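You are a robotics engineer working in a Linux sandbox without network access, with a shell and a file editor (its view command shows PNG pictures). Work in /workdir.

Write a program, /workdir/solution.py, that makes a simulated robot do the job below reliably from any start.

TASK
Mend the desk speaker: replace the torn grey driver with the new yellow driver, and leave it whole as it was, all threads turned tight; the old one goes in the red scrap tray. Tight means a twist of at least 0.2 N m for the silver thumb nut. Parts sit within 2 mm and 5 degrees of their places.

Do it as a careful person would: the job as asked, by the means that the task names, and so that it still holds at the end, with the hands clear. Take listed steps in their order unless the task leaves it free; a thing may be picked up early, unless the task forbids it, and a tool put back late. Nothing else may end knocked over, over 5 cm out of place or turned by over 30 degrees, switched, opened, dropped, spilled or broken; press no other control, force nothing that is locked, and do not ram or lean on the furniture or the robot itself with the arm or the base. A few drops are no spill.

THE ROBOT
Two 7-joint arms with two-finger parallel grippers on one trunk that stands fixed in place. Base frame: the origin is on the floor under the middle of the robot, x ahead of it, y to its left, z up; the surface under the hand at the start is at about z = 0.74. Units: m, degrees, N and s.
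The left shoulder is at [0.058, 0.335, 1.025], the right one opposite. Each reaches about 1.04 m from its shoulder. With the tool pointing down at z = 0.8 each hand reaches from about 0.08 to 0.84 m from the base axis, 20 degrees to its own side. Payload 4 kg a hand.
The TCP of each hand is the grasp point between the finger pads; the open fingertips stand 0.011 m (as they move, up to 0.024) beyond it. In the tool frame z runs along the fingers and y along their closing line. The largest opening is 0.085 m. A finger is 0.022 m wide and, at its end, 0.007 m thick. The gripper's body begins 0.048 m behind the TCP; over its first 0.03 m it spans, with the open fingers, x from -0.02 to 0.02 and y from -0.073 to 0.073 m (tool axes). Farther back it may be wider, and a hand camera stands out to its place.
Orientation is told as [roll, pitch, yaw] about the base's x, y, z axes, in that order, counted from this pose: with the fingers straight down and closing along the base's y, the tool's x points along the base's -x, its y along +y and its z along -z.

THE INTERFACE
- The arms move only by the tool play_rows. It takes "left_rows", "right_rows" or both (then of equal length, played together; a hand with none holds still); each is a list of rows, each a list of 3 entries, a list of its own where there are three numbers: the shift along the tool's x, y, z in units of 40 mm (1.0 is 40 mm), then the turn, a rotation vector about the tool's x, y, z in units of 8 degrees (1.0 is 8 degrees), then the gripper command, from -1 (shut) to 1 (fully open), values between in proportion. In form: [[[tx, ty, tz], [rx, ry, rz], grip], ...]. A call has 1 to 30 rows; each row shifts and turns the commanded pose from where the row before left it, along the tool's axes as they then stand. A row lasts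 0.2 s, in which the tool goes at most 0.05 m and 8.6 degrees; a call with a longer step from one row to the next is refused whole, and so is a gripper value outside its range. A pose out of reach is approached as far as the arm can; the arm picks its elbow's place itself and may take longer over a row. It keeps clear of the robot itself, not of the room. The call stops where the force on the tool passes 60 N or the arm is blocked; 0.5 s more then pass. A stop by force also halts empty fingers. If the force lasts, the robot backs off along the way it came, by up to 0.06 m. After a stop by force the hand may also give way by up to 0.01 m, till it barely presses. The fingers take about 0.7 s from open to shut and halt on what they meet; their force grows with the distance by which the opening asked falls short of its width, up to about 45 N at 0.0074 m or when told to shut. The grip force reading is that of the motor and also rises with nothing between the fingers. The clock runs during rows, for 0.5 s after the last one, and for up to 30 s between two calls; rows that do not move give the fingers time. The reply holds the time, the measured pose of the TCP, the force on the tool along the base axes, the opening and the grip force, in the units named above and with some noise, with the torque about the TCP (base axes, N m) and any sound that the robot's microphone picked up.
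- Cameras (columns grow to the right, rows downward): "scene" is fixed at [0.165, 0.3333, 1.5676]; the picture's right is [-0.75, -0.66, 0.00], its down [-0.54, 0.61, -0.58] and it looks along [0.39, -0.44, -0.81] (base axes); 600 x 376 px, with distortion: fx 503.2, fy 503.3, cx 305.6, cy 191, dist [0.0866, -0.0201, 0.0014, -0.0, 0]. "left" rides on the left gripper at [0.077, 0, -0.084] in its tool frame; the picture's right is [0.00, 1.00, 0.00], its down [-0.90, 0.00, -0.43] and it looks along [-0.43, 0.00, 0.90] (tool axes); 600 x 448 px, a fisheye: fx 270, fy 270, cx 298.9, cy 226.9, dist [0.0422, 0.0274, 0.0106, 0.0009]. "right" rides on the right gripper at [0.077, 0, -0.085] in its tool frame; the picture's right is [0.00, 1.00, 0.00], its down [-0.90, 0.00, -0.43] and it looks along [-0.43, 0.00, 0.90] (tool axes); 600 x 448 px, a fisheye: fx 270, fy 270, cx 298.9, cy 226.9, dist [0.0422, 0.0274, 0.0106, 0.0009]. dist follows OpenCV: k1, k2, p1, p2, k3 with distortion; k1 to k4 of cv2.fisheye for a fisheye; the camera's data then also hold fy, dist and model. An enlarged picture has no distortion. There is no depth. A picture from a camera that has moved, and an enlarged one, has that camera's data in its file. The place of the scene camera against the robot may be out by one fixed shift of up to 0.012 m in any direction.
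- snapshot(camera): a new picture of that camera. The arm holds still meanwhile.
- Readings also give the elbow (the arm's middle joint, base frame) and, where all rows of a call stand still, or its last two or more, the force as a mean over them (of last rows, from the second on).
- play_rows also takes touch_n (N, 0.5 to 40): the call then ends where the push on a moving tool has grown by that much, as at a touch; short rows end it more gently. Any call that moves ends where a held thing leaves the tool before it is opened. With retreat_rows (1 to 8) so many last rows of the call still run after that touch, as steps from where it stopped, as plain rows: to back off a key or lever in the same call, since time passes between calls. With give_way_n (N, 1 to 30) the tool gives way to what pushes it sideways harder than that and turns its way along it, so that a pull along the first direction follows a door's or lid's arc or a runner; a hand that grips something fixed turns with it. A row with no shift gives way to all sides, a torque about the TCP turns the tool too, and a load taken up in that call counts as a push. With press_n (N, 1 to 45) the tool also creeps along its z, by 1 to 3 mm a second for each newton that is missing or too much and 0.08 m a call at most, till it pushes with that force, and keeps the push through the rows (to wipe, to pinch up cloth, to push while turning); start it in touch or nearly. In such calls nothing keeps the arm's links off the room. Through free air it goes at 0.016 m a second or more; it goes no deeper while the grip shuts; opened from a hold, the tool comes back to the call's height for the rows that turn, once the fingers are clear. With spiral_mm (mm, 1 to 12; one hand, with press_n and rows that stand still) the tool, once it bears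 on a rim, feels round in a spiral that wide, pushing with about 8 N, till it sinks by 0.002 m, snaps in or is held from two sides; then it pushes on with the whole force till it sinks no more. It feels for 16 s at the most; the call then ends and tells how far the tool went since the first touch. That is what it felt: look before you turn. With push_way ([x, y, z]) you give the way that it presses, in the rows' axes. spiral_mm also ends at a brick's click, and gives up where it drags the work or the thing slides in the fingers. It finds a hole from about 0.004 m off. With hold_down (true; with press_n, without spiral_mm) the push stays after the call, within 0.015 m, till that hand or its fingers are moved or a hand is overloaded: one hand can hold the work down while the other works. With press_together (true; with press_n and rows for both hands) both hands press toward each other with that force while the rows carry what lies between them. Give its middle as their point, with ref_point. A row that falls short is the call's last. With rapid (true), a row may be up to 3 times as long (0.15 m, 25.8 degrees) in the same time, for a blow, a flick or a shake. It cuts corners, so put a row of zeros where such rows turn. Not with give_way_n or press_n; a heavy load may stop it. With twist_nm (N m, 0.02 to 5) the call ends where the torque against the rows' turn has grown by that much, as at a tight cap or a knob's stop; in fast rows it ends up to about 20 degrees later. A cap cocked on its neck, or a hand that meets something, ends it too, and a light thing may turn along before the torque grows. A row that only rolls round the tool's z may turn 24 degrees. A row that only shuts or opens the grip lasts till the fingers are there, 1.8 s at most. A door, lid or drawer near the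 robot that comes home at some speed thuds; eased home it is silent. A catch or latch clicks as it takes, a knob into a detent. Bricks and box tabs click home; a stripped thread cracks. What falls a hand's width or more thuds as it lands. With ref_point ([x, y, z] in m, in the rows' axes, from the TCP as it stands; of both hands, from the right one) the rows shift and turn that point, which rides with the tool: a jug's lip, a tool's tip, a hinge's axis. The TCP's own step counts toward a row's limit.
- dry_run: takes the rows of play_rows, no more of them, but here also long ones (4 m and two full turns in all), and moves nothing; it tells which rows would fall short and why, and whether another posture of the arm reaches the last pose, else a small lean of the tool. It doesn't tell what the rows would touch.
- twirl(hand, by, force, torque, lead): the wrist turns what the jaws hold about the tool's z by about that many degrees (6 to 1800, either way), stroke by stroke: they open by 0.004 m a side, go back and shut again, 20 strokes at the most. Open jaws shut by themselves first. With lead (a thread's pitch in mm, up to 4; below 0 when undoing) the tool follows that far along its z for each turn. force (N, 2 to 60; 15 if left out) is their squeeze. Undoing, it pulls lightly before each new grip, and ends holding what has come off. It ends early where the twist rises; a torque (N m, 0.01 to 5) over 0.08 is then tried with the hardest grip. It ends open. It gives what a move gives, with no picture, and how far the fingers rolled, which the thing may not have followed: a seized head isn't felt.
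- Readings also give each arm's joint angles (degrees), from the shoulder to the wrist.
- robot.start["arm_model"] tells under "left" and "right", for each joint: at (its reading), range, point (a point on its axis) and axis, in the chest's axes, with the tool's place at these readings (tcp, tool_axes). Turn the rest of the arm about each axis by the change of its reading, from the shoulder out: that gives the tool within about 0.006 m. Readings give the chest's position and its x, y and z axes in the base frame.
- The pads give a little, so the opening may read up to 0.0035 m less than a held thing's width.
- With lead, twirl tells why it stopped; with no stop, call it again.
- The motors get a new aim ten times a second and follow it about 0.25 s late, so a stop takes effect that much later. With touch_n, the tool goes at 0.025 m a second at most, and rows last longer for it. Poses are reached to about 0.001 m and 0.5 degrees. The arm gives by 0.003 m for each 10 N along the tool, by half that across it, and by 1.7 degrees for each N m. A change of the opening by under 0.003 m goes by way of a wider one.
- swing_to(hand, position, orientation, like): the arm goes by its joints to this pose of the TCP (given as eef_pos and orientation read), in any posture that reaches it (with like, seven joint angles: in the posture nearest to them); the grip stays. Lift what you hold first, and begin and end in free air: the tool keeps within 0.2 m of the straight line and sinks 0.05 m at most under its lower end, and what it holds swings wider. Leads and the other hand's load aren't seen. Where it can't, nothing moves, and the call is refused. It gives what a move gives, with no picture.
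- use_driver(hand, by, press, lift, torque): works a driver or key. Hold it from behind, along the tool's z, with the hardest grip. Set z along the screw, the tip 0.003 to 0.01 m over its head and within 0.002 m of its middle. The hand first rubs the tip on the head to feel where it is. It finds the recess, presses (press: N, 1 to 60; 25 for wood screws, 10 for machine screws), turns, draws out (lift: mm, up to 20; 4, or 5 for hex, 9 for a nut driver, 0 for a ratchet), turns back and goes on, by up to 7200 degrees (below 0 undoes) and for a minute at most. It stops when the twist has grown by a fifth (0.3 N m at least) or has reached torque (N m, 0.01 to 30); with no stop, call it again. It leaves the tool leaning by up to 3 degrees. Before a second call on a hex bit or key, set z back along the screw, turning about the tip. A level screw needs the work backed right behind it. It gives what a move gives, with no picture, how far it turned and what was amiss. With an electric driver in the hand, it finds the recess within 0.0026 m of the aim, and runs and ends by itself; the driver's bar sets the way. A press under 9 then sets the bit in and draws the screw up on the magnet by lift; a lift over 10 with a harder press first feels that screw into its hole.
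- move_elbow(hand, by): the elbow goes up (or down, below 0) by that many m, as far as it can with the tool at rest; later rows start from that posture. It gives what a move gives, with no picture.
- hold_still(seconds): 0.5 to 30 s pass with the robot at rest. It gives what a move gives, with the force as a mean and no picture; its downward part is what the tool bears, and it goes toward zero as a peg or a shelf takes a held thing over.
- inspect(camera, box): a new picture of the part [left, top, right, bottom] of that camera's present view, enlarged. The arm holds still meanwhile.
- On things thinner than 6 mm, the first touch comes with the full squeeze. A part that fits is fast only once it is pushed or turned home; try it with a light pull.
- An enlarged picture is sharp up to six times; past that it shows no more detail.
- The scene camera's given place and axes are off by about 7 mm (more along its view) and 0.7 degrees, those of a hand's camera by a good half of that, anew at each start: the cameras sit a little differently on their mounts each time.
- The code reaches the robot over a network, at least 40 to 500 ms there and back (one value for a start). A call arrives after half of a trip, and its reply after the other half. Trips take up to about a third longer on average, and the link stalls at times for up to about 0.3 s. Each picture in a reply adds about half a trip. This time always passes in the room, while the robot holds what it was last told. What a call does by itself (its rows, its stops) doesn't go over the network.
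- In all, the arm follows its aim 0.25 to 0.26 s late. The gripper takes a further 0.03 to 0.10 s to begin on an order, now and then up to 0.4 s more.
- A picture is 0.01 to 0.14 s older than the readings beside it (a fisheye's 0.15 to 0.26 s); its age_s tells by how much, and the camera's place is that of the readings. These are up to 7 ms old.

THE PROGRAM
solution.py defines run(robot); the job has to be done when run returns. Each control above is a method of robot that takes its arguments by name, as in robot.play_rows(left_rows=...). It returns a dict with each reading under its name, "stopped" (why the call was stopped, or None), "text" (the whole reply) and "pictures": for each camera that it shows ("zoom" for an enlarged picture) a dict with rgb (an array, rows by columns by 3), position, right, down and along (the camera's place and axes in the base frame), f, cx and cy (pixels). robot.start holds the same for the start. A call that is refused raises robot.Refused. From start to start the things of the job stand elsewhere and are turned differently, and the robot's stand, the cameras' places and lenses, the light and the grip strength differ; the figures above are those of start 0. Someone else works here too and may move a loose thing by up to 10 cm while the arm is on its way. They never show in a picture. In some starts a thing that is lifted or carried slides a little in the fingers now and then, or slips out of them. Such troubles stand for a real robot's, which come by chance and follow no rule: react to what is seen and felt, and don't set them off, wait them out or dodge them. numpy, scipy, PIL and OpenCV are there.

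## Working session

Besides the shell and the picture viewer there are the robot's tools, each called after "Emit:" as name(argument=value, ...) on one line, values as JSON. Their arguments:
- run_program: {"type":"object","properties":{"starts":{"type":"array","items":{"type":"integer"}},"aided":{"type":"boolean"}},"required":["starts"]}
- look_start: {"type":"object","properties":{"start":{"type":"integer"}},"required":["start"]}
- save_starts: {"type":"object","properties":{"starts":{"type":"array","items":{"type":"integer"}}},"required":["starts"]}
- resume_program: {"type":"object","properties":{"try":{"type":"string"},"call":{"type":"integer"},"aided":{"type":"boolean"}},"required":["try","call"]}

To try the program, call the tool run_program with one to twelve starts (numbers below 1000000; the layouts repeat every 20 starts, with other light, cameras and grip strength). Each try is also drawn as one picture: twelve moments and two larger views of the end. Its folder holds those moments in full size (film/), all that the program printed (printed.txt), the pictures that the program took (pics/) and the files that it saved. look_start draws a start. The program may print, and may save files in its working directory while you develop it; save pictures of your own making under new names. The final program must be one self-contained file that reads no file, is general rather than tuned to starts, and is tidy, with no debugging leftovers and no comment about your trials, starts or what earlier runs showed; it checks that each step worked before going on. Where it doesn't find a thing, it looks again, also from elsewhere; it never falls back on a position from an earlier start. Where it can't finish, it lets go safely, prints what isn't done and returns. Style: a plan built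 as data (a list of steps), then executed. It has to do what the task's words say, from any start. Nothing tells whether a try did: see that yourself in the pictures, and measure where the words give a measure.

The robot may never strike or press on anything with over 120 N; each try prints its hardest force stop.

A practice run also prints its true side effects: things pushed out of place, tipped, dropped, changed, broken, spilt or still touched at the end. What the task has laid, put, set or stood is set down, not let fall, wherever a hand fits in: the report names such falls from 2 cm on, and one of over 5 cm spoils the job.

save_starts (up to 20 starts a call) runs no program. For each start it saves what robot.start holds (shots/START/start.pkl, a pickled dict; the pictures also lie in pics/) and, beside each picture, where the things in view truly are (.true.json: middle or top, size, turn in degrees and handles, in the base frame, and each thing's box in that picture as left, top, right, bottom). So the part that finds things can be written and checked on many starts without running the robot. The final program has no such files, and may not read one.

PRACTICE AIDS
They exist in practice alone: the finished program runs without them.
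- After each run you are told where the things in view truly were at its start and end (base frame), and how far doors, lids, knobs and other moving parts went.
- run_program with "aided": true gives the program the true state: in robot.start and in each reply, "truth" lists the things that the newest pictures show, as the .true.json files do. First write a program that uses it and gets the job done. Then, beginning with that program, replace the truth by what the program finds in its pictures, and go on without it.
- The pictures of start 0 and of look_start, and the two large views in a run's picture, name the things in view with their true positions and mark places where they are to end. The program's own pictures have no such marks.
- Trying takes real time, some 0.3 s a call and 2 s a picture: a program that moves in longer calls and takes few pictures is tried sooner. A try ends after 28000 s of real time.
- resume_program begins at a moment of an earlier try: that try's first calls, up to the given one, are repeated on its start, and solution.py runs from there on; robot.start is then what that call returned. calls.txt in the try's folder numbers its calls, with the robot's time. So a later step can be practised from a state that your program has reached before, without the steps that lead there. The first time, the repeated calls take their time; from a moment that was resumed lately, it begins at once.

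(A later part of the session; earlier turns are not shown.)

```bash
cd /workdir && awk '/== start nut inner/,0' runs/022_start9/log.txt | cut -c1-190 | grep -v "view\|search" | head -170
```

```text
== start nut inner nut sim 442 real 738
195 travel      446.1 [ 0.4992 -0.2172  0.805 ] y-230 e [-0.6  1.  -0.6] [-0.1  0.  -0. ] F [-0.2, 0.6, 0.4] T 0.02 g 0.0388 0.1 j7 -74.8 el -0.3025  
      fit 196_above_lying thumb nut [ 0.4996 -0.2187  0.74    0.      0.      0.    ] moved [-1.2  0.5  0. ] share 1.00 err [-0.4 -0.7] z 0.74 yaw -155.0 tilt 0
197 lower_over  447.7 [ 0.4988 -0.2179  0.783 ] y-230 e [-0.8  0.8 -0.6] [-0.1  0.  -0. ] F [0.3, 0.6, 0.5] T -0.02 g 0.0388 0.0 j7 -75.1 el -0.301  
198 lower_over  449.2 [ 0.4993 -0.2192  0.765 ] y-230 e [-0.3 -0.5 -0.6] [-0.1  0.  -0. ] F [0.8, 0.4, 0.7] T 0.0 g 0.0388 0.0 j7 -75.3 el -0.2968  
199 lift        450.5 [ 0.4994 -0.2192  0.7653] y-230 e [-0.1 -0.4 -0.1] [-0.2 -0.1 -0. ] F [-0.9, 0.0, 0.1] T -0.03 g 0.0252 44.9 j7 -75.3 el -0.2968  
200 travel      455.3 [ 0.3767 -0.2007  0.8868] y-107 e [-1.4 -0.8 -0.8] [ 0.   0.  -0.2] F [-0.4, 0.5, 0.1] T -0.01 g 0.0252 45.1 j7 20.0 el -0.3982  
      fit 201_insert thumb nut [   0.3767   -0.2018    0.8615    0.        0.     -107.122 ] moved [ 0.2 -0.7  0. ] share 0.87 err [ 0.7 -0.8] z 0.861 yaw -32.0 tilt 1
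      fit 201_insert cabinet [  0.3924  -0.1817   0.74     0.       0.     232.9037] moved [ 0.4 -0.2  0. ] share 1.00 err [0.4 0.3] z 0.74 yaw -127.0 tilt 0
202 insert      457.0 [ 0.3779 -0.1997  0.8795] y-107 e [-0.6 -0.7 -1.1] [ 0.   0.  -0.2] F [0.3, 0.3, -0.8] T 0.0 g 0.0252 45.0 j7 19.1 el -0.3915  
203 insert      458.5 [ 0.3784 -0.199   0.8752] y-107 e [-0.1  0.   7.5] [-0.  -0.1  0.3] F [-0.4, -1.2, 0.1] T 0.02 g 0.025 45.0 j7 18.8 el -0.39 STOP  the force on the tool changed by as m
204 insert      466.6 [ 0.3783 -0.1999  0.8704] y-107 e [-0.1 -0.9 -4.8] [ 0.5  0.  -0.1] F [-0.6, -0.4, 1.5] T 0.01 g 0.025 44.6 j7 19.2 el -0.3925 STOP  it sank and bears again, or is held
205 stroke      468.1 [ 0.3783 -0.1999  0.8703] y-107 e [ 0.   0.  -0.1] [ 0. -0. -0.] F [-0.4, 1.3, -0.2] T 0.01 g 0.0253 7.6 j7 19.2 el -0.3907  
206 stroke      474.5 [ 0.3779 -0.2008  0.869 ] y-327 e [-0.4 -0.9 -1.4] [-0.3  0.2 -0.3] F [-1.6, -3.3, 3.4] T 0.06 g 0.0253 7.4 j7 -161.7 el -0.2614  
207 stroke      479.9 [ 0.3785 -0.1992  0.8707] y-107 e [-0.   0.9 -0.4] [ 0.4 -0.3  0.6] F [-1.3, 1.2, 0.2] T 0.02 g 0.0259 11.2 j7 -8.7 el -0.4912  
208 stroke      486.4 [ 0.3776 -0.2009  0.8675] y-327 e [-0.9 -1.  -3.6] [-0.   0.2  0.1] F [-2.8, -2.7, 1.2] T 0.05 g 0.0252 8.8 j7 -176.7 el -0.3067  
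209 pull        487.9 [ 0.3776 -0.2007  0.8675] y-327 e [ 0.   0.2 -4. ] [ 0.1 -0.1  0.1] F [-0.2, -0.2, 0.4] T -0.02 g 0.0252 7.8 j7 -173.5 el -0.2941 STOP  the force on the tool changed by
210 pull        488.8 [ 0.3776 -0.2007  0.8675] y-327 e [0. 0. 0.] [ 0.1 -0.1 -0. ] F [-0.6, -0.5, 0.1] T -0.02 g 0.0252 8.7 j7 -173.4 el -0.2941  
== run down inner nut sim 489 real 817
211 stroke      494.6 [ 0.3785 -0.2001  0.8713] y-107 e [-0.  -0.   0.8] [ 0.2  0.2 -0. ] F [-1.5, 0.4, -0.3] T -0.03 g 0.0256 12.1 j7 -6.7 el -0.4842  
212 stroke      497.9 [ 0.3773 -0.1996  0.869 ] y-327 e [-1.2  0.5 -1. ] [ 0.2 -0.  -0.5] F [-3.0, -1.7, 0.4] T 0.0 g 0.0252 9.1 j7 -113.8 el -0.0523  
213 stroke      502.9 [ 0.3778 -0.1993  0.8698] y-107 e [-0.7  0.8 -0.1] [0.  0.  0.2] F [-4.3, 1.5, 1.1] T 0.01 g 0.0258 11.5 j7 -7.0 el -0.4802  
214 stroke      506.2 [ 0.3772 -0.1995  0.8682] y-327 e [-1.2  0.5 -1.1] [ 0.2  0.  -0.2] F [-3.7, -1.5, -0.7] T 0.02 g 0.0253 8.4 j7 -113.3 el -0.0531  
215 stroke      511.6 [ 0.377  -0.2001  0.869 ] y-107 e [-1.5 -0.  -0.3] [-0.   0.3  0.4] F [-5.6, 0.8, 1.5] T 0.03 g 0.0256 11.3 j7 -6.7 el -0.4824  
216 stroke      514.9 [ 0.3781 -0.2007  0.8676] y-327 e [-0.2 -0.6 -1. ] [-0.1  0.1 -0.2] F [-3.8, -1.5, -0.3] T -0.01 g 0.0251 8.5 j7 -113.4 el -0.0486  
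217 stroke      520.7 [ 0.3784 -0.1994  0.868 ] y-107 e [-0.1  0.7 -0.7] [ 0.1 -0.  -0. ] F [-3.0, 0.0, -0.2] T -0.02 g 0.0255 10.5 j7 -7.4 el -0.4816  
218 stroke      524.1 [ 0.3794 -0.2007  0.8671] y-327 e [ 0.9 -0.7 -0.9] [ 0.1 -0.2 -0.3] F [-5.2, -1.8, -0.2] T -0.01 g 0.0254 9.3 j7 -113.1 el -0.0486  
219 stroke      529.4 [ 0.3798 -0.2003  0.8676] y-107 e [ 1.3 -0.2 -0.5] [ 0.1 -0.   0.3] F [0.1, 0.3, -0.1] T 0.0 g 0.0258 10.8 j7 -6.9 el -0.4823  
220 stroke      532.8 [ 0.3779 -0.1996  0.8662] y-327 e [-0.8  0.5 -1.2] [ 0.1  0.1 -0.4] F [-3.2, -2.6, -0.1] T 0.03 g 0.0251 9.4 j7 -113.2 el -0.0491  
221 stroke      538.2 [ 0.3776 -0.2002  0.8671] y-107 e [-0.9 -0.1 -0.3] [-0.2  0.3  0.4] F [-4.7, 1.2, 0.8] T 0.03 g 0.0261 11.3 j7 -6.9 el -0.4846  
222 stroke      541.5 [ 0.3773 -0.2002  0.8651] y-327 e [-1.1 -0.1 -1.7] [ 0.1  0.  -0.4] F [-4.1, -2.8, -0.9] T -0.01 g 0.025 8.9 j7 -112.7 el -0.0471  
223 stroke      546.9 [ 0.3778 -0.1994  0.8663] y-107 e [-0.7  0.7 -0.5] [0.1 0.2 0.1] F [-5.3, 1.0, 0.7] T 0.0 g 0.0256 10.8 j7 -7.2 el -0.481  
224 stroke      550.2 [ 0.3786 -0.2004  0.8643] y-327 e [ 0.2 -0.4 -1.8] [-0.1 -0.3  0.1] F [-2.8, -3.5, 0.1] T 0.02 g 0.025 9.2 j7 -112.2 el -0.0446  
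225 run_down    551.4 [ 0.3789 -0.2003  0.8657] y-327 e [ 0.4 -0.3 -0.2] [0.1 0.1 0.3] F [-0.2, -0.2, 0.0] T -0.03 g 0.0343 0.1 j7 -112.1 el -0.0456  
== start nut outer nut sim 551 real 922
226 travel      555.9 [ 0.5206 -0.0406  0.8038] y-247 e [-0.1 -0.5 -1.8] [-0.2 -0.1  0.1] F [0.2, 0.2, -0.3] T 0.01 g 0.0397 0.0 j7 -82.9 el -0.1121  
      fit 227_above_lying thumb nut [ 0.5198 -0.0382  0.74    0.      0.      0.    ] moved [-0.9  0.8  0. ] share 1.00 err [-0.2 -0.2] z 0.74 yaw -116.0 tilt 0
228 lower_over  557.4 [ 0.5207 -0.039   0.7821] y-247 e [ 0.9 -0.8 -1.5] [-0.2 -0.1  0.1] F [1.3, -0.3, 0.5] T -0.01 g 0.0397 0.0 j7 -82.5 el -0.1056  
229 lower_over  558.9 [ 0.5204 -0.0378  0.7657] y-247 e [0.6 0.4 0.1] [-0.1 -0.   0.1] F [-0.4, 0.2, 0.1] T 0.02 g 0.0397 0.1 j7 -82.1 el -0.1013  
230 lift        560.2 [ 0.5204 -0.0378  0.7657] y-247 e [0.4 0.3 0.1] [-0.2 -0.1  0.1] F [0.2, -1.1, -0.3] T 0.02 g 0.0254 44.6 j7 -82.1 el -0.1014  
231 travel      565.4 [ 0.4351 -0.125   0.8881] y-101 e [-0.1  0.1  0.5] [-0.1  0.2  0. ] F [-0.6, -0.5, 0.4] T 0.0 g 0.0254 45.0 j7 25.4 el -0.3335  
      fit 232_insert thumb nut [   0.4352   -0.1258    0.8624    0.        0.     -100.9075] moved [ 0.2 -0.8  0. ] share 0.62 err [ 0.2 -0.8] z 0.863 yaw 32.0 tilt 1
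      fit 232_insert cabinet [  0.3931  -0.1823   0.74     0.       0.     232.5464] moved [ 0.7 -0.5  0. ] share 1.00 err [ 0.1 -0.3] z 0.74 yaw -127.0 tilt 0
233 insert      567.1 [ 0.4357 -0.1248  0.8803] y-101 e [-0.4  0.3 -0.3] [-0.1  0.2 -0.1] F [-0.5, -0.1, -0.7] T -0.02 g 0.0254 45.5 j7 24.9 el -0.3328  
234 insert      568.8 [ 0.4356 -0.125   0.8708] y-101 e [-0.5  0.1  3.1] [-0.1  0.1  0. ] F [0.3, -0.5, 0.3] T -0.02 g 0.0254 44.9 j7 24.2 el -0.3324 STOP  the force on the tool changed by a
235 stroke      570.2 [ 0.4357 -0.125   0.8706] y-101 e [ 0.1  0.  -0.2] [ 0.   0.1 -0. ] F [-3.1, 0.4, -0.2] T 0.05 g 0.0254 7.2 j7 24.3 el -0.3344  
236 stroke      576.7 [ 0.4357 -0.1251  0.8689] y-321 e [ 0.1 -0.1 -1.9] [ 0.3 -0.2 -0.3] F [-2.0, 0.0, 2.8] T 0.05 g 0.0254 7.0 j7 -156.0 el -0.1912  
237 stroke      582.1 [ 0.4359 -0.1257  0.8708] y-101 e [-0.4  0.2 -0.3] [0.  0.1 0.1] F [-2.6, 0.6, 1.5] T 0.0 g 0.0257 10.4 j7 1.6 el -0.416  
238 stroke      588.6 [ 0.4354 -0.1252  0.8681] y-321 e [-0.8  0.7 -3. ] [-0.1  0.1  0.3] F [-4.0, 2.2, 2.9] T 0.01 g 0.0251 8.6 j7 -174.8 el -0.2597  
239 pull        590.3 [ 0.4374 -0.1262  0.8685] y-321 e [ 2.  -1.  -3.6] [-0.1  0.   0. ] F [-0.2, -0.7, -1.2] T -0.05 g 0.0251 8.7 j7 -172.3 el -0.2484  
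240 start_nut   592.0 [ 0.4366 -0.126   0.8689] y-321 e [ 0.6 -0.5 -0.8] [-0.1  0.   0. ] F [2.4, -0.2, -1.5] T 0.01 g 0.0251 8.1 j7 -171.3 el -0.2466  
241 stroke      598.3 [ 0.4368 -0.127   0.8734] y-101 e [ 0.5 -1.1  1.7] [ 0.1 -0.2 -0. ] F [-0.9, 0.1, 5.3] T -0.03 g 0.0262 11.3 j7 -4.7 el -0.4356  
242 stroke      604.8 [ 0.4379 -0.1248  0.871 ] y-321 e [ 1.6  1.3 -1. ] [ 0.5 -0.3 -0.3] F [-0.6, 3.9, 1.6] T 0.02 g 0.0252 9.1 j7 -176.4 el -0.2694  
243 pull        606.5 [ 0.4387 -0.1257  0.8711] y-321 e [ 0.8 -0.9 -3.9] [-0.4 -0.2  0.2] F [3.5, 3.3, -0.1] T 0.0 g 0.0252 9.4 j7 -174.6 el -0.2539  
244 start_nut   607.9 [ 0.4387 -0.1258  0.8711] y-321 e [ 0.6 -0.7  1.4] [-0.1 -0.1 -0.1] F [2.6, 1.4, 0.5] T -0.01 g 0.0252 9.6 j7 -171.2 el -0.2457  
245 stroke      613.4 [ 0.4374 -0.1269  0.8714] y-101 e [ 1.1 -1.  -0.3] [-0.1 -0.1  0.1] F [4.0, 0.0, 0.9] T -0.02 g 0.0262 10.8 j7 -0.7 el -0.4224  
246 stroke      619.9 [ 0.4383 -0.1253  0.8688] y-321 e [ 1.9  0.7 -2.9] [ 0.  -0.3 -0.3] F [5.6, 2.7, 2.9] T 0.0 g 0.0252 8.3 j7 -176.6 el -0.2625  
247 pull        621.1 [ 0.4355 -0.125   0.8689] y-321 e [-2.8  0.3 -3.9] [-0.2  0.2  0.1] F [-2.5, 0.4, 1.9] T 0.0 g 0.0252 8.2 j7 -175.3 el -0.2599 STOP  the force on the tool changed by as
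248 pull        622.1 [ 0.4354 -0.1251  0.8689] y-321 e [-0.1 -0.1  0.1] [ 0.1 -0.  -0.1] F [-3.1, -0.5, 0.9] T 0.0 g 0.0252 8.2 j7 -174.2 el -0.2539  
== level outer nut sim 622 real 1057
249 stroke      627.6 [ 0.4353 -0.1246  0.8718] y-101 e [-1.   1.3  0.7] [0.2 0.1 0.4] F [-6.8, -0.3, 1.4] T -0.01 g 0.0254 10.4 j7 -2.3 el -0.4276  
250 stroke      631.5 [ 0.4389 -0.1264  0.8702] y-321 e [ 2.8 -0.7 -0.4] [ 0.3 -0.6 -0.2] F [-4.2, -0.7, -1.0] T 0.04 g 0.025 9.3 j7 -116.2 el -0.0057  
251 stroke      636.8 [ 0.4398 -0.1264  0.8706] y-101 e [ 3.5 -0.5  0.1] [ 0.1 -0.3  0.3] F [2.5, 0.6, -0.7] T 0.03 g 0.026 10.9 j7 -2.1 el -0.4288  
252 stroke      640.3 [ 0.4387 -0.1248  0.8695] y-321 e [ 1.9  1.2 -0.4] [ 0.2 -0.4 -0.2] F [0.8, 1.8, -0.3] T 0.0 g 0.0253 8.9 j7 -116.6 el -0.0054  
253 stroke      645.2 [ 0.4383 -0.1265  0.869 ] y-101 e [ 2.  -0.6 -0.9] [ 0.2 -0.2 -0. ] F [-0.3, 1.4, 0.3] T 0.02 g 0.0257 10.8 j7 -2.6 el -0.4291  
254 stroke      648.5 [ 0.4379 -0.125   0.8671] y-321 e [ 1.3  1.  -2. ] [ 0.2 -0.4  0.1] F [0.9, 1.8, -0.1] T -0.02 g 0.0251 8.6 j7 -116.1 el -0.0062  
255 stroke      653.5 [ 0.4372 -0.1262  0.8685] y-101 e [ 0.9 -0.3 -0.8] [ 0.1 -0.2  0.2] F [-0.6, 0.7, -0.1] T 0.0 g 0.0254 11.5 j7 -2.7 el -0.4276  
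256 stroke      656.8 [ 0.4364 -0.1249  0.8667] y-321 e [-0.   1.  -1.9] [ 0.4 -0.4 -0.1] F [0.4, 1.8, 0.2] T -0.03 g 0.0253 9.6 j7 -116.0 el -0.0068  
257 stroke      661.8 [ 0.4362 -0.1266  0.8686] y-101 e [-0.1 -0.7 -0.1] [-0.1  0.1  0.3] F [-2.0, 0.8, -0.2] T 0.0 g 0.0258 11.5 j7 -2.5 el -0.4272  
258 stroke      665.2 [ 0.437  -0.1245  0.8659] y-321 e [ 0.7  1.5 -2.1] [ 0.2 -0.1  0. ] F [1.2, 1.5, 1.0] T 0.01 g 0.0253 9.0 j7 -116.1 el -0.0057  
259 stroke      670.2 [ 0.4362 -0.1264  0.8672] y-101 e [-0.1 -0.5 -0.9] [-0.2  0.1  0.3] F [-3.3, 0.1, 0.0] T 0.0 g 0.026 12.2 j7 -2.7 el -0.4268  
260 stroke      673.5 [ 0.4373 -0.125   0.8649] y-321 e [ 1.   1.  -2.4] [-0.   0.1 -0.3] F [1.1, 2.0, -0.5] T 0.0 g 0.0253 8.9 j7 -116.6 el -0.0031  
261 stroke      678.5 [ 0.4366 -0.1266  0.8671] y-101 e [ 0.3 -0.7 -0.3] [-0.1  0.1  0.1] F [-1.5, 0.5, 0.8] T 0.03 g 0.0262 11.3 j7 -2.8 el -0.4263  
262 stroke      680.9 [ 0.4376 -0.1267  0.8644] y-224 e [ 1.3 -0.7 -2.4] [ 0.2 -0.2 97.2] F [2.0, -0.3, 0.5] T -0.11 g 0.026 11.4 j7 -65.3 el -0.2181 STOP  the torque grew by the amount aske
263 stroke      684.6 [ 0.4363 -0.1267  0.8667] y-321 e [ 0.  -0.8  1.1] [ 0.2 -0.1  0.1] F [1.5, -1.9, 2.6] T 0.01 g 0.0252 44.9 j7 -117.4 el -0.0145  
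264 stroke      687.9 [ 0.4355 -0.1247  0.8671] y-101 e [-0.8  1.3  0.7] [ 0.  -0.1  0.5] F [-0.5, 2.6, 0.1] T -0.04 g 0.0252 45.1 j7 -4.3 el -0.4317  
265 level       689.1 [ 0.4356 -0.1248  0.867 ] y-101 e [-0.6  1.   0.5] [0.2 0.4 0.4] F [-0.1, -0.4, -0.1] T 0.02 g 0.0339 0.1 j7 -3.8 el -0.4352  
== level inner nut sim 689 real 1178
266 travel      691.2 [ 0.3784 -0.1996  0.8968] y-107 e [-0.7  0.9  0.8] [ 0.  -0.2 -0. ] F [0.0, -0.2, 0.4] T 0.03 g 0.0391 0.0 j7 -9.4 el -0.5008  
      fit 267_above_seat cabinet [  0.3921  -0.1822   0.74     0.       0.     232.4728] moved [-1.  0.  0.] share 0.90 err [ 0.1 -0.2] z 0.74 yaw -128.0 tilt 0
268 lower_over  692.5 [ 0.3762 -0.1994  0.8848] y-107 e [-1.9  1.1  0.6] [-0.  -0.1 -0. ] F [0.5, 0.4, 0.1] T 0.01 g 0.0391 0.0 j7 -10.6 el -0.4976  
269 lower_over  694.1 [ 0.3795 -0.2015  0.8658] y-107 e [ 1.4 -1.  -0.4] [-0.  -0.1 -0. ] F [-0.3, 0.5, -0.8] T 0.02 g 0.0391 0.0 j7 -12.2 el -0.4987  
270 stroke      695.2 [ 0.378  -0.201   0.8658] y-107 e [-0.5 -0.2 -0.3] [ 0.1  0.4 -0. ] F [-2.5, 1.7, 0.8] T -0.02 g 0.0255 9.2 j7 -11.8 el -0.5027  
271 stroke      698.6 [ 0.3782 -0.2009  0.8647] y-327 e [-0.2 -0.1 -0.7] [ 0.1  0.  -0.1] F [-2.6, -1.2, -0.8] T 0.0 g 0.0253 7.3 j7 -118.2 el -0.0783  
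272 stroke      703.5 [ 0.3779 -0.2012  0.8651] y-107 e [-0.2 -0.7 -0.5] [ 0.1 -0.   0.1] F [-3.1, 1.0, 0.6] T 0.01 g 0.0257 10.4 j7 -12.1 el -0.4975  
273 stroke      705.7 [ 0.3781 -0.2012  0.8628] y-199 e [ 0.  -0.6 -2.1] [  0.5  -0.2 128.2] F [-1.8, -1.3, 0.2] T 0.04 g 0.0253 8.3 j7 -53.5 el -0.3206 STOP  the torque grew by the amount a
274 stroke      706.8 [ 0.3781 -0.2012  0.8629] y-199 e [0.  0.  0.1] [-0.  -0.1 -0. ] F [-1.0, -1.0, 1.0] T -0.04 g 0.0247 41.8 j7 -53.5 el -0.3206  
275 stroke      708.1 [ 0.3778 -0.2012  0.8631] y-154 e [-0.3  0.   0.2] [-0.2 -0.3  0. ] F [-0.9, 0.2, -0.3] T 0.05 g 0.0247 41.9 j7 -33.7 el -0.4062  
276 level       709.2 [ 0.3779 -0.2012  0.8631] y-154 e [-0.2  0.   0.1] [-0.2 -0.2  0. ] F [-0.4, -0.6, -0.7] T 0.01 g 0.034 0.1 j7 -33.6 el -0.4071  
== tighten outer nut sim 709 real 1213
277 travel      712.2 [ 0.4355 -0.1261  0.8954] y-101 e [ 0.2 -0.2 -0.6] [-0.   0.3 -0.1] F [0.0, -0.4, -0.3] T 0.03 g 0.039 0.0 j7 9.3 el -0.3992  
      fit 278_above_seat cabinet [  0.392   -0.1828   0.74     0.       0.     232.3498] moved [-0.1 -0.6  0. ] share 0.80 err [-0.   0.2] z 0.74 yaw -128.0 tilt 0
279 lower_over  713.5 [ 0.4357 -0.1267  0.884 ] y-101 e [ 0.4 -0.1 -0.2] [ 0.1  0.3 -0.1] F [0.0, 0.5, 0.6] T -0.01 g 0.039 0.1 j7 8.6 el -0.3986  
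280 lower_over  715.0 [ 0.4352 -0.1265  0.8662] y-101 e [-0.1  0.1 -0. ] [-0.2 -0.2 -0.1] F [-0.2, -0.2, 0.3] T -0.01 g 0.039 0.1 j7 6.8 el -0.3927  
281 stroke      716.2 [ 0.4348 -0.1263  0.8662] y-101 e [-0.5  0.3 -0. ] [-0.2 -0.1 -0.1] F [-1.1, 0.5, 0.5] T -0.02 g 0.0252 7.9 j7 6.8 el -0.3906  
282 stroke      719.4 [ 0.4347 -0.1266  0.8646] y-247 e [-0.5 -0.1 -1. ] [ 0.2 -0.1 73.9] F [-1.2, -1.5, -0.4] T -0.06 g 0.0252 8.1 j7 -66.4 el -0.1311 STOP  the torque grew by the amount as
283 stroke      720.5 [ 0.4347 -0.1266  0.8646] y-247 e [0. 0. 0.] [0.  0.  0.2] F [-0.5, -0.3, 0.6] T 0.01 g 0.0252 41.4 j7 -66.3 el -0.1311  
284 stroke      727.2 [ 0.4346 -0.1265  0.8645] y-275 e [-0.1  0.1  0.1] [-0.1 -0.1 32.2] F [-0.2, 0.1, 0.2] T -0.12 g 0.0252 41.8 j7 -89.7 el -0.1092 STOP  the torque grew by the amount ask
285 tighten     728.3 [ 0.4346 -0.1265  0.8645] y-278 e [0. 0. 0.] [0.  0.1 0.6] F [0.8, -0.1, 0.3] T 0.22 g 0.0252 41.8 j7 -91.7 el -0.1113  
286 tighten     729.5 [ 0.4346 -0.1265  0.8645] y-281 e [0. 0. 0.] [0.  0.1 0.5] F [-0.5, -1.1, 0.8] T 0.14 g 0.0252 41.9 j7 -94.2 el -0.1079  
287 tighten     730.6 [ 0.4346 -0.1265  0.8645] y-284 e [0. 0. 0.] [0.  0.1 0.6] F [-0.1, -1.1, 0.0] T 0.08 g 0.0252 42.1 j7 -96.7 el -0.102  
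288 tighten     731.7 [ 0.4346 -0.1265  0.8645] y-287 e [0. 0. 0.] [0.  0.1 0.5] F [-0.9, -0.1, 1.6] T 0.2 g 0.0252 41.7 j7 -99.3 el -0.1006  
289 tighten     732.9 [ 0.4346 -0.1265  0.8644] y-290 e [ 0.   0.  -0.1] [-0.   0.   0.6] F [0.0, 0.2, 1.3] T 0.23 g 0.0252 42.0 j7 -101.6 el -0.1005  
290 tighten     734.0 [ 0.4346 -0.1265  0.8644] y-293 e [ 0.   0.  -0.1] [0.  0.1 0.9] F [-0.2, -0.1, 1.8] T 0.19 g 0.0252 42.1 j7 -103.9 el -0.098  
291 tighten     735.1 [ 0.4346 -0.1265  0.8644] y-296 e [ 0.   0.  -0.1] [0.  0.1 0.5] F [0.0, 0.6, 0.1] T 0.24 g 0.0252 41.8 j7 -106.8 el -0.0942  
292 tighten     736.3 [ 0.4346 -0.1265  0.8643] y-299 e [ 0.   0.  -0.2] [0.  0.1 0.8] F [1.1, 1.3, 0.0] T 0.2 g 0.0252 42.0 j7 -109.0 el -0.0907  
293 tighten     738.2 [ 0.4346 -0.1265  0.8643] y-302 e [ 0.   0.  -0.2] [0.  0.1 0.4] F [-0.1, -0.4, 0.5] T 0.09 g 0.0252 42.0 j7 -111.8 el -0.0883  
294 tighten     739.3 [ 0.4346 -0.1265  0.8643] y-305 e [ 0.   0.  -0.2] [0.  0.1 0.8] F [0.7, -0.3, -0.3] T 0.31 g 0.0252 42.4 j7 -114.0 el -0.0875  
295 tighten     740.4 [ 0.4349 -0.127   0.8642] y-305 e [ 0.3 -0.5 -0.3] [0.2 0.1 0.6] F [2.5, 2.1, -0.7] T 0.22 g 0.0252 42.1 j7 -114.4 el -0.0887  
296 tighten     741.6 [ 0.4349 -0.1275  0.8642] y-308 e [ 0.3 -1.  -0.3] [0.2 0.1 0.8] F [0.0, -0.1, 0.3] T 0.37 g 0.0252 42.6 j7 -116.7 el -0.0862  
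297 tighten     742.7 [ 0.4349 -0.1275  0.8642] y-309 e [ 0.3 -1.  -0.3] [0.2 0.1 0.7] F [0.2, 0.0, 0.4] T 0.32 g 0.0252 42.2 j7 -117.2 el -0.0868  
298 tighten     744.6 [ 0.4349 -0.1276  0.864 ] y-309 e [ 0.3 -1.1 -0.5] [0.2 0.1 0. ] F [0.1, 0.2, -0.4] T -0.01 g 0.0338 0.1 j7 -117.8 el -0.0843  
== tighten inner nut sim 745 real 1288
299 travel      749.4 [ 0.3775 -0.2013  0.8951] y-107 e [-0.4 -0.3 -0.9] [ 0.  -0.2  0.3] F [0.3, 0.6, 1.1] T -0.02 g 0.039 0.0 j7 8.3 el -0.4427  
      fit 300_above_seat cabinet [  0.3919  -0.1834   0.74     0.       0.     232.2421] moved [-0.  -0.5  0. ] share 0.89 err [-0.1 -0.4] z 0.74 yaw -128.0 tilt 0
301 lower_over  750.8 [ 0.3763 -0.2023  0.8828] y-107 e [-1.5 -0.8 -1. ] [0.  0.  0.3] F [-0.1, 0.5, 0.1] T -0.01 g 0.039 0.0 j7 7.2 el -0.4422  
302 lower_over  752.4 [ 0.378  -0.2011  0.8664] y-107 e [0.2 0.4 0.6] [ 0.   0.  -0.2] F [-0.3, -0.1, 0.2] T 0.02 g 0.039 0.1 j7 4.9 el -0.4359  
303 stroke      753.5 [ 0.3777 -0.201   0.8667] y-107 e [-0.2  0.4  0.8] [ 0.   0.1 -0.2] F [-0.7, 0.3, 0.2] T -0.01 g 0.0258 10.6 j7 5.0 el -0.4362  
304 stroke      754.8 [ 0.3783 -0.2003  0.8653] y-129 e [ 0.4  1.  -0.1] [  -0.7    0.1 -162. ] F [0.8, 0.1, 1.0] T 0.0 g 0.0254 8.7 j7 -4.3 el -0.39 STOP  the torque grew by the amount aske
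305 stroke      755.9 [ 0.3783 -0.2003  0.8653] y-129 e [0. 0. 0.] [-0.   0.   0.1] F [-0.6, -0.2, 1.0] T 0.03 g 0.0254 41.4 j7 -4.2 el -0.39  
306 stroke      760.2 [ 0.3784 -0.2006  0.8652] y-146 e [ 0.1 -0.3  0.1] [ 0.5 -0.2 43. ] F [-0.1, 0.7, -0.1] T 0.08 g 0.0254 41.6 j7 -17.2 el -0.3796 STOP  the torque grew by the amount ask
307 tighten     761.3 [ 0.3784 -0.2006  0.8652] y-149 e [0. 0. 0.] [-0.1 -0.1  0.4] F [-0.2, -1.8, 0.2] T 0.18 g 0.0254 41.2 j7 -19.2 el -0.3771  
308 tighten     762.4 [ 0.3784 -0.2006  0.8652] y-152 e [0. 0. 0.] [-0.  -0.1  0.3] F [-0.1, -0.6, 0.3] T 0.18 g 0.0254 41.4 j7 -21.7 el -0.3734  
309 tighten     763.6 [ 0.3784 -0.2007  0.8652] y-155 e [ 0.  -0.1  0. ] [-0.1 -0.1  0.5] F [0.7, -0.7, 0.6] T 0.11 g 0.0254 41.1 j7 -23.8 el -0.369  
310 tighten     764.7 [ 0.3785 -0.2007  0.8652] y-158 e [ 0.1 -0.1  0. ] [-0.1 -0.1  0.6] F [-0.3, -0.1, -0.1] T 0.26 g 0.0254 40.9 j7 -26.1 el -0.3659  
311 tighten     765.9 [ 0.3784 -0.2008  0.8652] y-161 e [ 0.  -0.2  0. ] [-0.1 -0.2  0.5] F [2.8, -1.6, -0.4] T 0.18 g 0.0254 41.3 j7 -28.6 el -0.366  
312 tighten     767.0 [ 0.3784 -0.2008  0.8652] y-164 e [ 0.  -0.2  0. ] [-0.2 -0.2  0.4] F [1.4, -1.6, 0.6] T 0.34 g 0.0254 41.7 j7 -31.0 el -0.363  
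313 tighten     768.1 [ 0.3785 -0.2008  0.8651] y-165 e [ 0.1 -0.2 -0.1] [-0.1  0.   0.5] F [0.8, 0.4, 0.1] T 0.21 g 0.0254 41.4 j7 -31.0 el -0.3626  
314 tighten     769.3 [ 0.3785 -0.2008  0.8651] y-168 e [ 0.1 -0.2 -0.1] [-0.2  0.1  0.6] F [0.6, -2.2, 0.7] T 0.23 g 0.0254 41.2 j7 -33.4 el -0.364  
315 tighten     770.4 [ 0.3785 -0.2011  0.865 ] y-171 e [ 0.1 -0.5 -0.2] [-0.2  0.   0.4] F [-0.2, -1.3, 1.7] T 0.2 g 0.0254 41.4 j7 -35.9 el -0.3596  
316 tighten     771.5 [ 0.3785 -0.2011  0.8649] y-174 e [ 0.1 -0.5 -0.3] [-0.2  0.   0.6] F [0.5, 0.0, -0.6] T 0.36 g 0.0254 41.7 j7 -38.2 el -0.3564  
317 tighten     772.7 [ 0.3785 -0.2011  0.8649] y-174 e [ 0.1 -0.5 -0.3] [-0.2  0.   0.4] F [-0.4, -1.3, 1.0] T 0.22 g 0.0254 41.4 j7 -38.7 el -0.3583  
318 tighten     773.8 [ 0.3785 -0.2012  0.8649] y-177 e [ 0.1 -0.6 -0.3] [-0.1  0.   0.5] F [0.4, -0.4, 0.6] T 0.29 g 0.0254 41.2 j7 -40.9 el -0.355  
319 tighten     775.7 [ 0.3783 -0.2012  0.8648] y-180 e [-0.1 -0.6 -0.4] [-0.1  0.1  0.3] F [-0.3, 0.4, -0.4] T 0.17 g 0.0254 41.6 j7 -43.4 el -0.3492  
320 stroke      776.8 [ 0.3781 -0.201   0.8645] y-181 e [-0.3 -0.4 -0.5] [ 0.3 -0.2 59.5] F [-1.5, 0.6, -0.2] T -0.07 g 0.0254 41.2 j7 -44.0 el -0.3519 STOP  the torque grew by the amount as
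321 tighten     778.0 [ 0.3781 -0.201   0.8645] y-184 e [0. 0. 0.] [ 0.  -0.   0.8] F [0.2, -0.5, 0.7] T 0.38 g 0.0254 41.0 j7 -45.7 el -0.3461  
322 tighten     779.1 [ 0.378  -0.201   0.8645] y-184 e [-0.1  0.   0. ] [ 0.  -0.   0.7] F [1.8, 0.6, -0.6] T 0.34 g 0.0254 41.2 j7 -46.1 el -0.3499  
323 tighten     781.0 [ 0.3773 -0.2004  0.8638] y-184 e [-0.8  0.6 -0.7] [0.  0.1 0.1] F [0.6, 0.8, 0.6] T 0.0 g 0.0337 0.0 j7 -46.8 el -0.3478  
== tighten outer nut sim 781 real 1361
324 travel      784.3 [ 0.4351 -0.1279  0.8952] y-101 e [-0.3 -0.7 -0.8] [0.  0.1 0.1] F [-0.6, 0.4, -0.8] T -0.01 g 0.039 0.0 j7 15.3 el -0.3792  
      fit 325_above_seat cabinet [  0.392   -0.1829   0.74     0.       0.     229.8655] moved [0.1 0.5 0. ] share 0.83 err [-0.   0.1] z 0.74 yaw -130.0 tilt 0
326 lower_over  785.6 [ 0.4375 -0.1283  0.8831] y-101 e [-0.2  0.3 -0.5] [0.1 0.1 0.1] F [-0.7, 0.3, 0.3] T -0.01 g 0.039 0.0 j7 14.8 el -0.3741  
327 lower_over  787.1 [ 0.4378 -0.1285  0.8659] y-101 e [0.1 0.1 0.3] [0.  0.1 0.1] F [0.8, -0.4, 0.2] T 0.01 g 0.039 0.2 j7 13.6 el -0.3742  
328 stroke      788.5 [ 0.4372 -0.1284  0.8663] y-101 e [-0.6  0.2  0.6] [0.  0.2 0.1] F [-2.6, 0.8, 0.7] T 0.16 g 0.0253 44.4 j7 13.7 el -0.3742  
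329 stroke      789.6 [ 0.4372 -0.1285  0.8663] y-102 e [-0.5  0.   0.7] [ 0.2  0.1 59.6] F [-1.0, 0.7, 0.3] T -0.09 g 0.0254 45.1 j7 13.4 el -0.3727 STOP  the torque grew by the amount aske
330 tighten     790.7 [ 0.4372 -0.1284  0.8663] y-104 e [0.  0.1 0. ] [-0.  -0.1  1. ] F [-0.3, -1.0, 1.0] T 0.35 g 0.0254 44.3 j7 11.7 el -0.3717  
331 tighten     791.8 [ 0.4373 -0.1284  0.8663] y-105 e [0.1 0.1 0. ] [ 0.  -0.   0.9] F [1.5, -0.8, 0.6] T 0.35 g 0.0254 44.6 j7 11.3 el -0.371  
332 tighten     793.0 [ 0.4372 -0.1285  0.8663] y-105 e [0. 0. 0.] [ 0.  -0.   0.3] F [-0.2, -0.2, 0.6] T -0.03 g 0.0344 0.1 j7 10.9 el -0.3687  
== check seated outer nut sim 793 real 1384
333 travel      794.7 [ 0.438  -0.1279  0.895 ] y-105 e [ 0.3  0.7 -1. ] [0.1 0.2 0.3] F [-0.2, -0.2, 0.2] T 0.01 g 0.0344 0.1 j7 13.3 el -0.3729  
      fit 334_above_seat cabinet [  0.3912  -0.1836   0.74     0.       0.     229.8966] moved [-0.8 -0.7  0. ] share 0.87 err [ 0.2 -0.6] z 0.74 yaw -130.0 tilt 0
      fit 334_above_seat thumb nut [  0.4373  -0.1288   0.84     0.       0.     229.8966] moved [0.4 0.5 0. ] share 0.62 err [0.3 0.2] z 0.84 yaw -23.0 tilt 0
== check seated inner nut sim 795 real 1388
335 travel      797.0 [ 0.3763 -0.2001  0.8959] y-105 e [-0.1  1.1 -0.1] [0.1 0.2 0.3] F [-0.6, -0.4, -0.5] T 0.01 g 0.0344 0.1 j7 17.4 el -0.4189  
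      fit 336_above_seat cabinet [  0.3915  -0.1833   0.74     0.       0.     229.9818] moved [0.3 0.2 0. ] share 0.89 err [ 0.5 -0.3] z 0.74 yaw -130.0 tilt 0
      fit 336_above_seat thumb nut [  0.3769  -0.2008   0.84     0.       0.     229.9818] moved [0.2 0.2 0. ] share 0.91 err [-0.1  0.2] z 0.84 yaw -74.0 tilt 0
== withdraw sim 797 real 1391
337 travel      799.5 [ 0.3756 -0.2027  1.0397] y-105 e [-0.8 -1.8 -0.3] [-0.1 -0.2  0. ] F [-0.6, 0.5, 0.5] T -0.02 g 0.0383 0.1 j7 31.2 el -0.4161  
## The speaker is mended.
```

```bash
cd /workdir && for s in 1 13; do echo "#### $s"; awk '/== level inner/,0' runs/022_start$s/log.txt | grep -v "view\|search\|travel\|lower_over" | sed -E 's/\[ *0\.[0-9]+ +-?0\.[0-9]+ +(0\.[0-9]+) *\]/\1/; s/ e \[[^]]*\] \[[^]]*\]//; s/ j7.* el -?[0-9.]+//' | cut -c1-130; done; grep -l twirl runs/*/calls.txt | head
```

```text
#### 1
== level inner nut sim 677 real 1105
      fit 282_above_seat cabinet [  0.4343  -0.1509   0.74     0.       0.     225.6722] moved [0. 0. 0.] share 0.77 err [0.3 0.1]
285 stroke      682.4 0.8656 y-105 F [1.7, -0.5, 1.0] T -0.01 g 0.0254 12.5  
286 stroke      685.7 0.8655 y-325 F [-2.0, -2.0, -2.8] T 0.0 g 0.025 10.6  
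287 stroke      690.5 0.8668 y-105 F [-3.1, 2.8, -0.3] T 0.04 g 0.026 13.5  
288 stroke      692.7 0.8641 y-218 F [0.4, -0.5, 0.3] T -0.07 g 0.0252 11.8 STOP  the torque grew by the amount asked; the command
289 stroke      693.7 0.8642 y-218 F [0.8, -2.6, 0.5] T 0.0 g 0.0252 46.8  
290 stroke      694.8 0.8643 y-173 F [1.2, -3.0, -0.1] T -0.07 g 0.0252 47.1  
291 level       695.8 0.8647 y-173 F [0.1, -0.7, -0.2] T 0.02 g 0.0338 0.1  
== tighten outer nut sim 696 real 1136
      fit 293_above_seat cabinet [  0.4344  -0.151    0.74     0.       0.     225.4138] moved [ 0.2 -0.2  0. ] share 1.00 err [-0
296 stroke      701.9 0.867 y-101 F [0.4, -0.8, 0.1] T -0.02 g 0.0255 14.0  
297 stroke      705.3 0.8662 y-254 F [-0.9, 1.4, 0.4] T 0.01 g 0.0255 13.2 STOP  the torque grew by the amount asked; the commande
298 stroke      706.3 0.8663 y-254 F [-2.2, 1.8, -0.5] T 0.02 g 0.0251 46.6  
299 stroke      712.7 0.8663 y-287 F [-0.3, 0.5, 1.5] T -0.1 g 0.0251 46.7 STOP  the torque grew by the amount asked; the commande
300 tighten     713.7 0.8663 y-290 F [1.0, -1.4, -0.9] T 0.09 g 0.0251 46.2  
301 tighten     714.7 0.8663 y-293 F [0.0, 0.8, 0.4] T 0.24 g 0.0251 46.6  
302 tighten     715.8 0.8663 y-296 F [-0.6, -0.7, 1.8] T 0.27 g 0.0251 46.7  
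303 tighten     716.8 0.8663 y-299 F [-0.1, -0.1, 0.4] T 0.28 g 0.0251 46.9  
304 tighten     717.8 0.8663 y-302 F [-0.3, -0.4, -0.1] T 0.28 g 0.0251 46.5  
305 tighten     718.7 0.8663 y-302 F [0.5, -0.3, 0.1] T -0.01 g 0.0339 0.1  
== tighten inner nut sim 719 real 1178
      fit 307_above_seat cabinet [  0.4349  -0.1515   0.74     0.       0.     225.2283] moved [ 0.4 -0.5  0. ] share 0.84 err [-0
310 stroke      726.8 0.8669 y-105 F [0.6, -2.1, -0.5] T -0.02 g 0.026 14.0  
311 stroke      727.8 0.8648 y-122 F [-1.3, -1.6, 0.5] T 0.0 g 0.0255 14.8 STOP  the torque grew by the amount asked; the commande
312 stroke      728.6 0.8648 y-122 F [-3.0, -1.5, 0.0] T 0.02 g 0.0255 46.8  
313 stroke      729.8 0.8647 y-125 F [-1.2, -0.2, -0.1] T -0.03 g 0.0255 46.5 STOP  the torque grew by the amount asked; the comma
314 tighten     730.8 0.8647 y-128 F [0.2, -0.9, 0.8] T 0.19 g 0.0255 46.7  
315 tighten     731.8 0.8647 y-131 F [-0.4, 0.0, -0.3] T 0.14 g 0.0255 46.0  
316 tighten     732.7 0.8647 y-134 F [-0.9, -0.8, 3.6] T 0.14 g 0.0255 46.7  
317 tighten     733.7 0.8647 y-137 F [0.6, 0.6, 0.3] T 0.16 g 0.0255 46.8  
318 tighten     734.7 0.8647 y-140 F [-0.3, -1.9, 0.7] T 0.15 g 0.0255 46.5  
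319 tighten     735.7 0.8646 y-143 F [0.2, -0.9, -0.2] T 0.23 g 0.0255 46.8  
320 tighten     736.7 0.8646 y-146 F [0.7, -1.1, -0.1] T 0.27 g 0.0255 46.6  
321 tighten     737.7 0.8646 y-149 F [-0.1, -0.4, 0.6] T 0.3 g 0.0255 46.6  
322 tighten     738.7 0.8646 y-149 F [1.1, -0.7, -0.5] T 0.25 g 0.0255 46.3  
323 tighten     739.7 0.8645 y-152 F [0.9, 0.7, -0.2] T 0.38 g 0.0255 46.2  
324 tighten     740.7 0.8645 y-153 F [1.0, 0.0, -0.3] T 0.28 g 0.0255 46.9  
325 tighten     741.7 0.8646 y-153 F [0.0, 0.5, -0.2] T -0.02 g 0.0338 0.1  
== tighten outer nut sim 742 real 1221
      fit 327_above_seat cabinet [  0.4347  -0.1513   0.74     0.       0.     225.0261] moved [-0.2  0.2  0. ] share 1.00 err [-0
330 stroke      748.1 0.8658 y-101 F [0.2, 0.6, 1.7] T 0.13 g 0.0257 50.0  
331 stroke      749.0 0.8658 y-102 F [-1.3, 0.4, -0.5] T -0.13 g 0.0257 49.6 STOP  the torque grew by the amount asked; the comman
332 tighten     750.0 0.8657 y-105 F [-0.1, -0.1, 0.0] T 0.25 g 0.0257 49.4  
333 tighten     751.0 0.8657 y-108 F [0.4, 0.1, 1.2] T 0.11 g 0.0257 50.1  
334 tighten     752.0 0.8657 y-111 F [-0.3, 0.3, 1.0] T 0.14 g 0.0256 50.1  
335 tighten     752.9 0.8657 y-114 F [-1.0, -0.5, 0.7] T 0.11 g 0.0256 49.3  
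336 tighten     753.9 0.8657 y-117 F [0.2, 0.1, 0.8] T 0.03 g 0.0253 50.0  
337 tighten     754.9 0.8657 y-120 F [2.9, 1.5, -0.4] T 0.14 g 0.0253 49.8  
338 tighten     755.9 0.8657 y-123 F [0.1, -0.5, 0.6] T 0.28 g 0.0253 50.3  
339 tighten     756.9 0.8657 y-126 F [-0.1, 0.3, 1.5] T 0.26 g 0.0253 50.2  
340 tighten     757.9 0.8658 y-129 F [-0.1, -0.1, 0.3] T 0.36 g 0.0253 50.0  
341 tighten     758.9 0.8658 y-129 F [-0.9, -0.2, 0.6] T 0.46 g 0.0253 49.9  
342 tighten     759.9 0.8658 y-129 F [0.5, 0.5, -0.3] T 0.0 g 0.0339 0.1  
== check seated outer nut sim 760 real 1257
      fit 344_above_seat cabinet [  0.4346  -0.1514   0.74     0.       0.     225.1076] moved [-0.1 -0.1  0. ] share 0.64 err [-0
      fit 344_above_seat cabinet [  0.4346  -0.1515   0.74     0.       0.     225.1479] moved [-0.1 -0.1  0. ] share 0.62 err [-0
## check seated outer nut: the cabinet isn't where it was
345 recover     762.6 0.8965 y-129 F [0.1, -0.6, 0.8] T 0.01 g 0.0471 0.1  
      fit 347_find cabinet [  0.4348  -0.1507   0.74     0.       0.     225.1011] moved [0.8 0.6 0. ] share 0.97 err [-0.2  0.3] 
      fit 347_find scrap tray [ 0.5105  0.103   0.74    0.      0.     88.0135] moved [1.5 2.4 0. ] share 0.59
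      fit 349_above_seat cabinet [  0.4345  -0.1513   0.74     0.       0.     225.0606] moved [-0.3 -0.6  0. ] share 1.00 err [-0
      fit 349_above_seat thumb nut [  0.4849  -0.1009   0.84     0.       0.     225.0606] moved [0.2 0.1 0. ] share 0.81 err [-0.
== check seated inner nut sim 767 real 1266
      fit 351_above_seat cabinet [  0.4347  -0.1512   0.74     0.       0.     225.0263] moved [0.2 0.1 0. ] share 0.91 err [-0.3 
      fit 351_above_seat thumb nut [  0.4184  -0.1674   0.84     0.       0.     225.0263] moved [0. 0. 0.] share 0.84 err [-0.6 -
== withdraw sim 769 real 1270
## The speaker is mended.
#### 13
== level inner nut sim 732 real 1203
      fit 277_above_seat cabinet [  0.4381  -0.1455   0.74     0.       0.     239.3256] moved [-0.3  0.1  0. ] share 0.90 err [ 0
280 stroke      738.6 0.8665 y-105 F [-4.2, 0.3, 0.3] T -0.02 g 0.0261 9.4  
281 stroke      742.1 0.8646 y-325 F [-5.6, -3.6, -0.1] T 0.04 g 0.025 7.0  
282 stroke      747.5 0.8646 y-105 F [-1.0, -0.4, 0.0] T 0.07 g 0.0257 10.2  
283 stroke      749.5 0.863 y-188 F [-0.2, -1.4, -0.8] T 0.04 g 0.0253 8.1 STOP  the torque grew by the amount asked; the commande
284 stroke      750.7 0.863 y-188 F [0.0, -1.1, -0.3] T -0.01 g 0.0253 39.9  
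285 stroke      752.0 0.8632 y-143 F [-1.8, -1.1, 0.4] T -0.04 g 0.0253 39.8  
286 level       753.2 0.8633 y-143 F [0.6, 0.5, 0.8] T -0.02 g 0.034 0.1  
== tighten outer nut sim 753 real 1237
      fit 288_above_seat cabinet [  0.438   -0.1447   0.74     0.       0.     239.2019] moved [-0.2  0.8  0. ] share 0.82 err [-0
291 stroke      760.1 0.8658 y-99 F [1.3, -0.3, 0.8] T 0.05 g 0.0253 7.6  
292 stroke      763.3 0.8646 y-257 F [-0.2, -0.3, 0.4] T -0.02 g 0.0253 7.1 STOP  the torque grew by the amount asked; the command
293 stroke      764.7 0.8646 y-257 F [-0.4, 0.7, -0.5] T -0.04 g 0.0247 40.3  
294 stroke      770.0 0.8645 y-284 F [-0.2, -0.7, 0.8] T -0.09 g 0.0247 40.2 STOP  the torque grew by the amount asked; the comman
295 tighten     771.2 0.8645 y-287 F [0.4, 0.4, -0.4] T 0.13 g 0.0247 39.8  
296 tighten     773.1 0.8645 y-290 F [0.7, -0.2, 0.2] T 0.12 g 0.025 39.8  
297 tighten     774.3 0.8643 y-293 F [1.4, -0.4, -1.2] T 0.25 g 0.025 39.6  
298 tighten     776.2 0.8646 y-296 F [0.0, -0.8, -2.5] T 0.16 g 0.025 39.7  
299 tighten     777.4 0.8645 y-299 F [0.6, -0.3, -0.5] T 0.2 g 0.025 39.7  
300 tighten     778.5 0.8645 y-302 F [0.8, -0.5, -1.3] T 0.24 g 0.025 39.5  
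301 tighten     779.7 0.8644 y-305 F [2.0, -0.7, -0.3] T 0.28 g 0.025 40.2  
302 tighten     780.9 0.8643 y-308 F [2.2, -1.1, -0.9] T 0.34 g 0.025 39.8  
303 tighten     782.8 0.8641 y-308 F [-0.7, 0.5, 0.0] T 0.01 g 0.0341 0.0  
== tighten inner nut sim 783 real 1297
      fit 305_above_seat cabinet [  0.4381  -0.1449   0.74     0.       0.     239.4249] moved [ 0.1 -0.2  0. ] share 0.91 err [0.
308 stroke      791.8 0.8658 y-105 F [-0.2, -0.9, -0.2] T -0.05 g 0.026 9.9  
309 stroke      793.0 0.8646 y-120 F [-0.2, -0.7, -0.1] T 0.03 g 0.0256 8.4 STOP  the torque grew by the amount asked; the command
310 stroke      794.2 0.8646 y-120 F [-2.0, -2.2, 0.9] T 0.05 g 0.0256 39.9  
311 stroke      795.8 0.8646 y-124 F [-1.1, -0.5, -0.5] T -0.09 g 0.0256 40.0 STOP  the torque grew by the amount asked; the comma
312 tighten     797.0 0.8646 y-128 F [-0.4, -0.4, 0.0] T 0.21 g 0.0256 39.6  
313 tighten     798.1 0.8646 y-130 F [-1.0, -0.3, 0.3] T 0.11 g 0.0256 39.8  
314 tighten     799.4 0.8645 y-134 F [-0.4, 1.0, 0.3] T 0.22 g 0.0256 40.2  
315 tighten     800.5 0.8645 y-136 F [3.5, 1.6, 0.1] T 0.12 g 0.0256 39.6  
316 tighten     801.7 0.8645 y-140 F [0.8, -0.7, -0.3] T 0.22 g 0.0256 39.8  
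317 tighten     802.9 0.8645 y-142 F [-0.4, 0.2, 0.2] T 0.29 g 0.0256 39.3  
318 tighten     804.0 0.8644 y-146 F [-1.7, 2.3, 0.2] T 0.23 g 0.0256 39.8  
319 tighten     805.2 0.8644 y-148 F [-2.2, 1.8, 0.6] T 0.18 g 0.0256 40.3  
320 tighten     806.4 0.8644 y-152 F [-1.7, 1.3, 1.0] T 0.19 g 0.0256 40.0  
321 tighten     807.5 0.8643 y-154 F [-3.2, 1.6, 0.9] T 0.29 g 0.0256 39.3  
322 tighten     808.7 0.8643 y-158 F [-2.2, 3.9, -0.6] T 0.35 g 0.0256 39.9  
323 tighten     809.9 0.8651 y-158 F [-0.2, -0.1, -0.4] T 0.03 g 0.034 0.2  
== tighten outer nut sim 810 real 1347
      fit 325_above_seat cabinet [  0.4375  -0.1447   0.74     0.       0.     239.1617] moved [-0.6  0.1  0. ] share 0.80 err [-0
328 stroke      817.4 0.8655 y-99 F [-0.9, 0.1, -1.1] T 0.11 g 0.0249 42.4  
329 stroke      818.5 0.8655 y-99 F [-1.6, -0.3, 0.3] T -0.02 g 0.0249 42.9 STOP  the torque grew by the amount asked; the command
330 tighten     819.7 0.8655 y-102 F [-1.3, 0.3, 0.7] T 0.4 g 0.0249 43.4  
331 tighten     820.8 0.8655 y-103 F [0.5, 0.1, 2.3] T 0.35 g 0.0249 42.8  
332 tighten     822.0 0.8643 y-103 F [-0.3, 0.3, 1.3] T -0.03 g 0.0339 0.1  
== check seated outer nut sim 822 real 1367
      fit 334_above_seat cabinet [  0.4377  -0.1448   0.74     0.       0.     239.1939] moved [ 0.2 -0.1  0. ] share 0.79 err [-0
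      fit 334_above_seat thumb nut [  0.4742  -0.0841   0.84     0.       0.     239.1939] moved [ 0.2 -0.3  0. ] share 0.67 err [
== check seated inner nut sim 824 real 1369
      fit 336_above_seat cabinet [  0.438   -0.1446   0.74     0.       0.     239.2892] moved [0.3 0.2 0. ] share 0.89 err [0.  0
      fit 336_above_seat thumb nut [  0.4266  -0.1643   0.84     0.       0.     239.2892] moved [ 0.3 -0.   0. ] share 0.64 err [
== withdraw sim 826 real 1373
## The speaker is mended.
runs/003_start0/calls.txt
runs/005_start0/calls.txt
```

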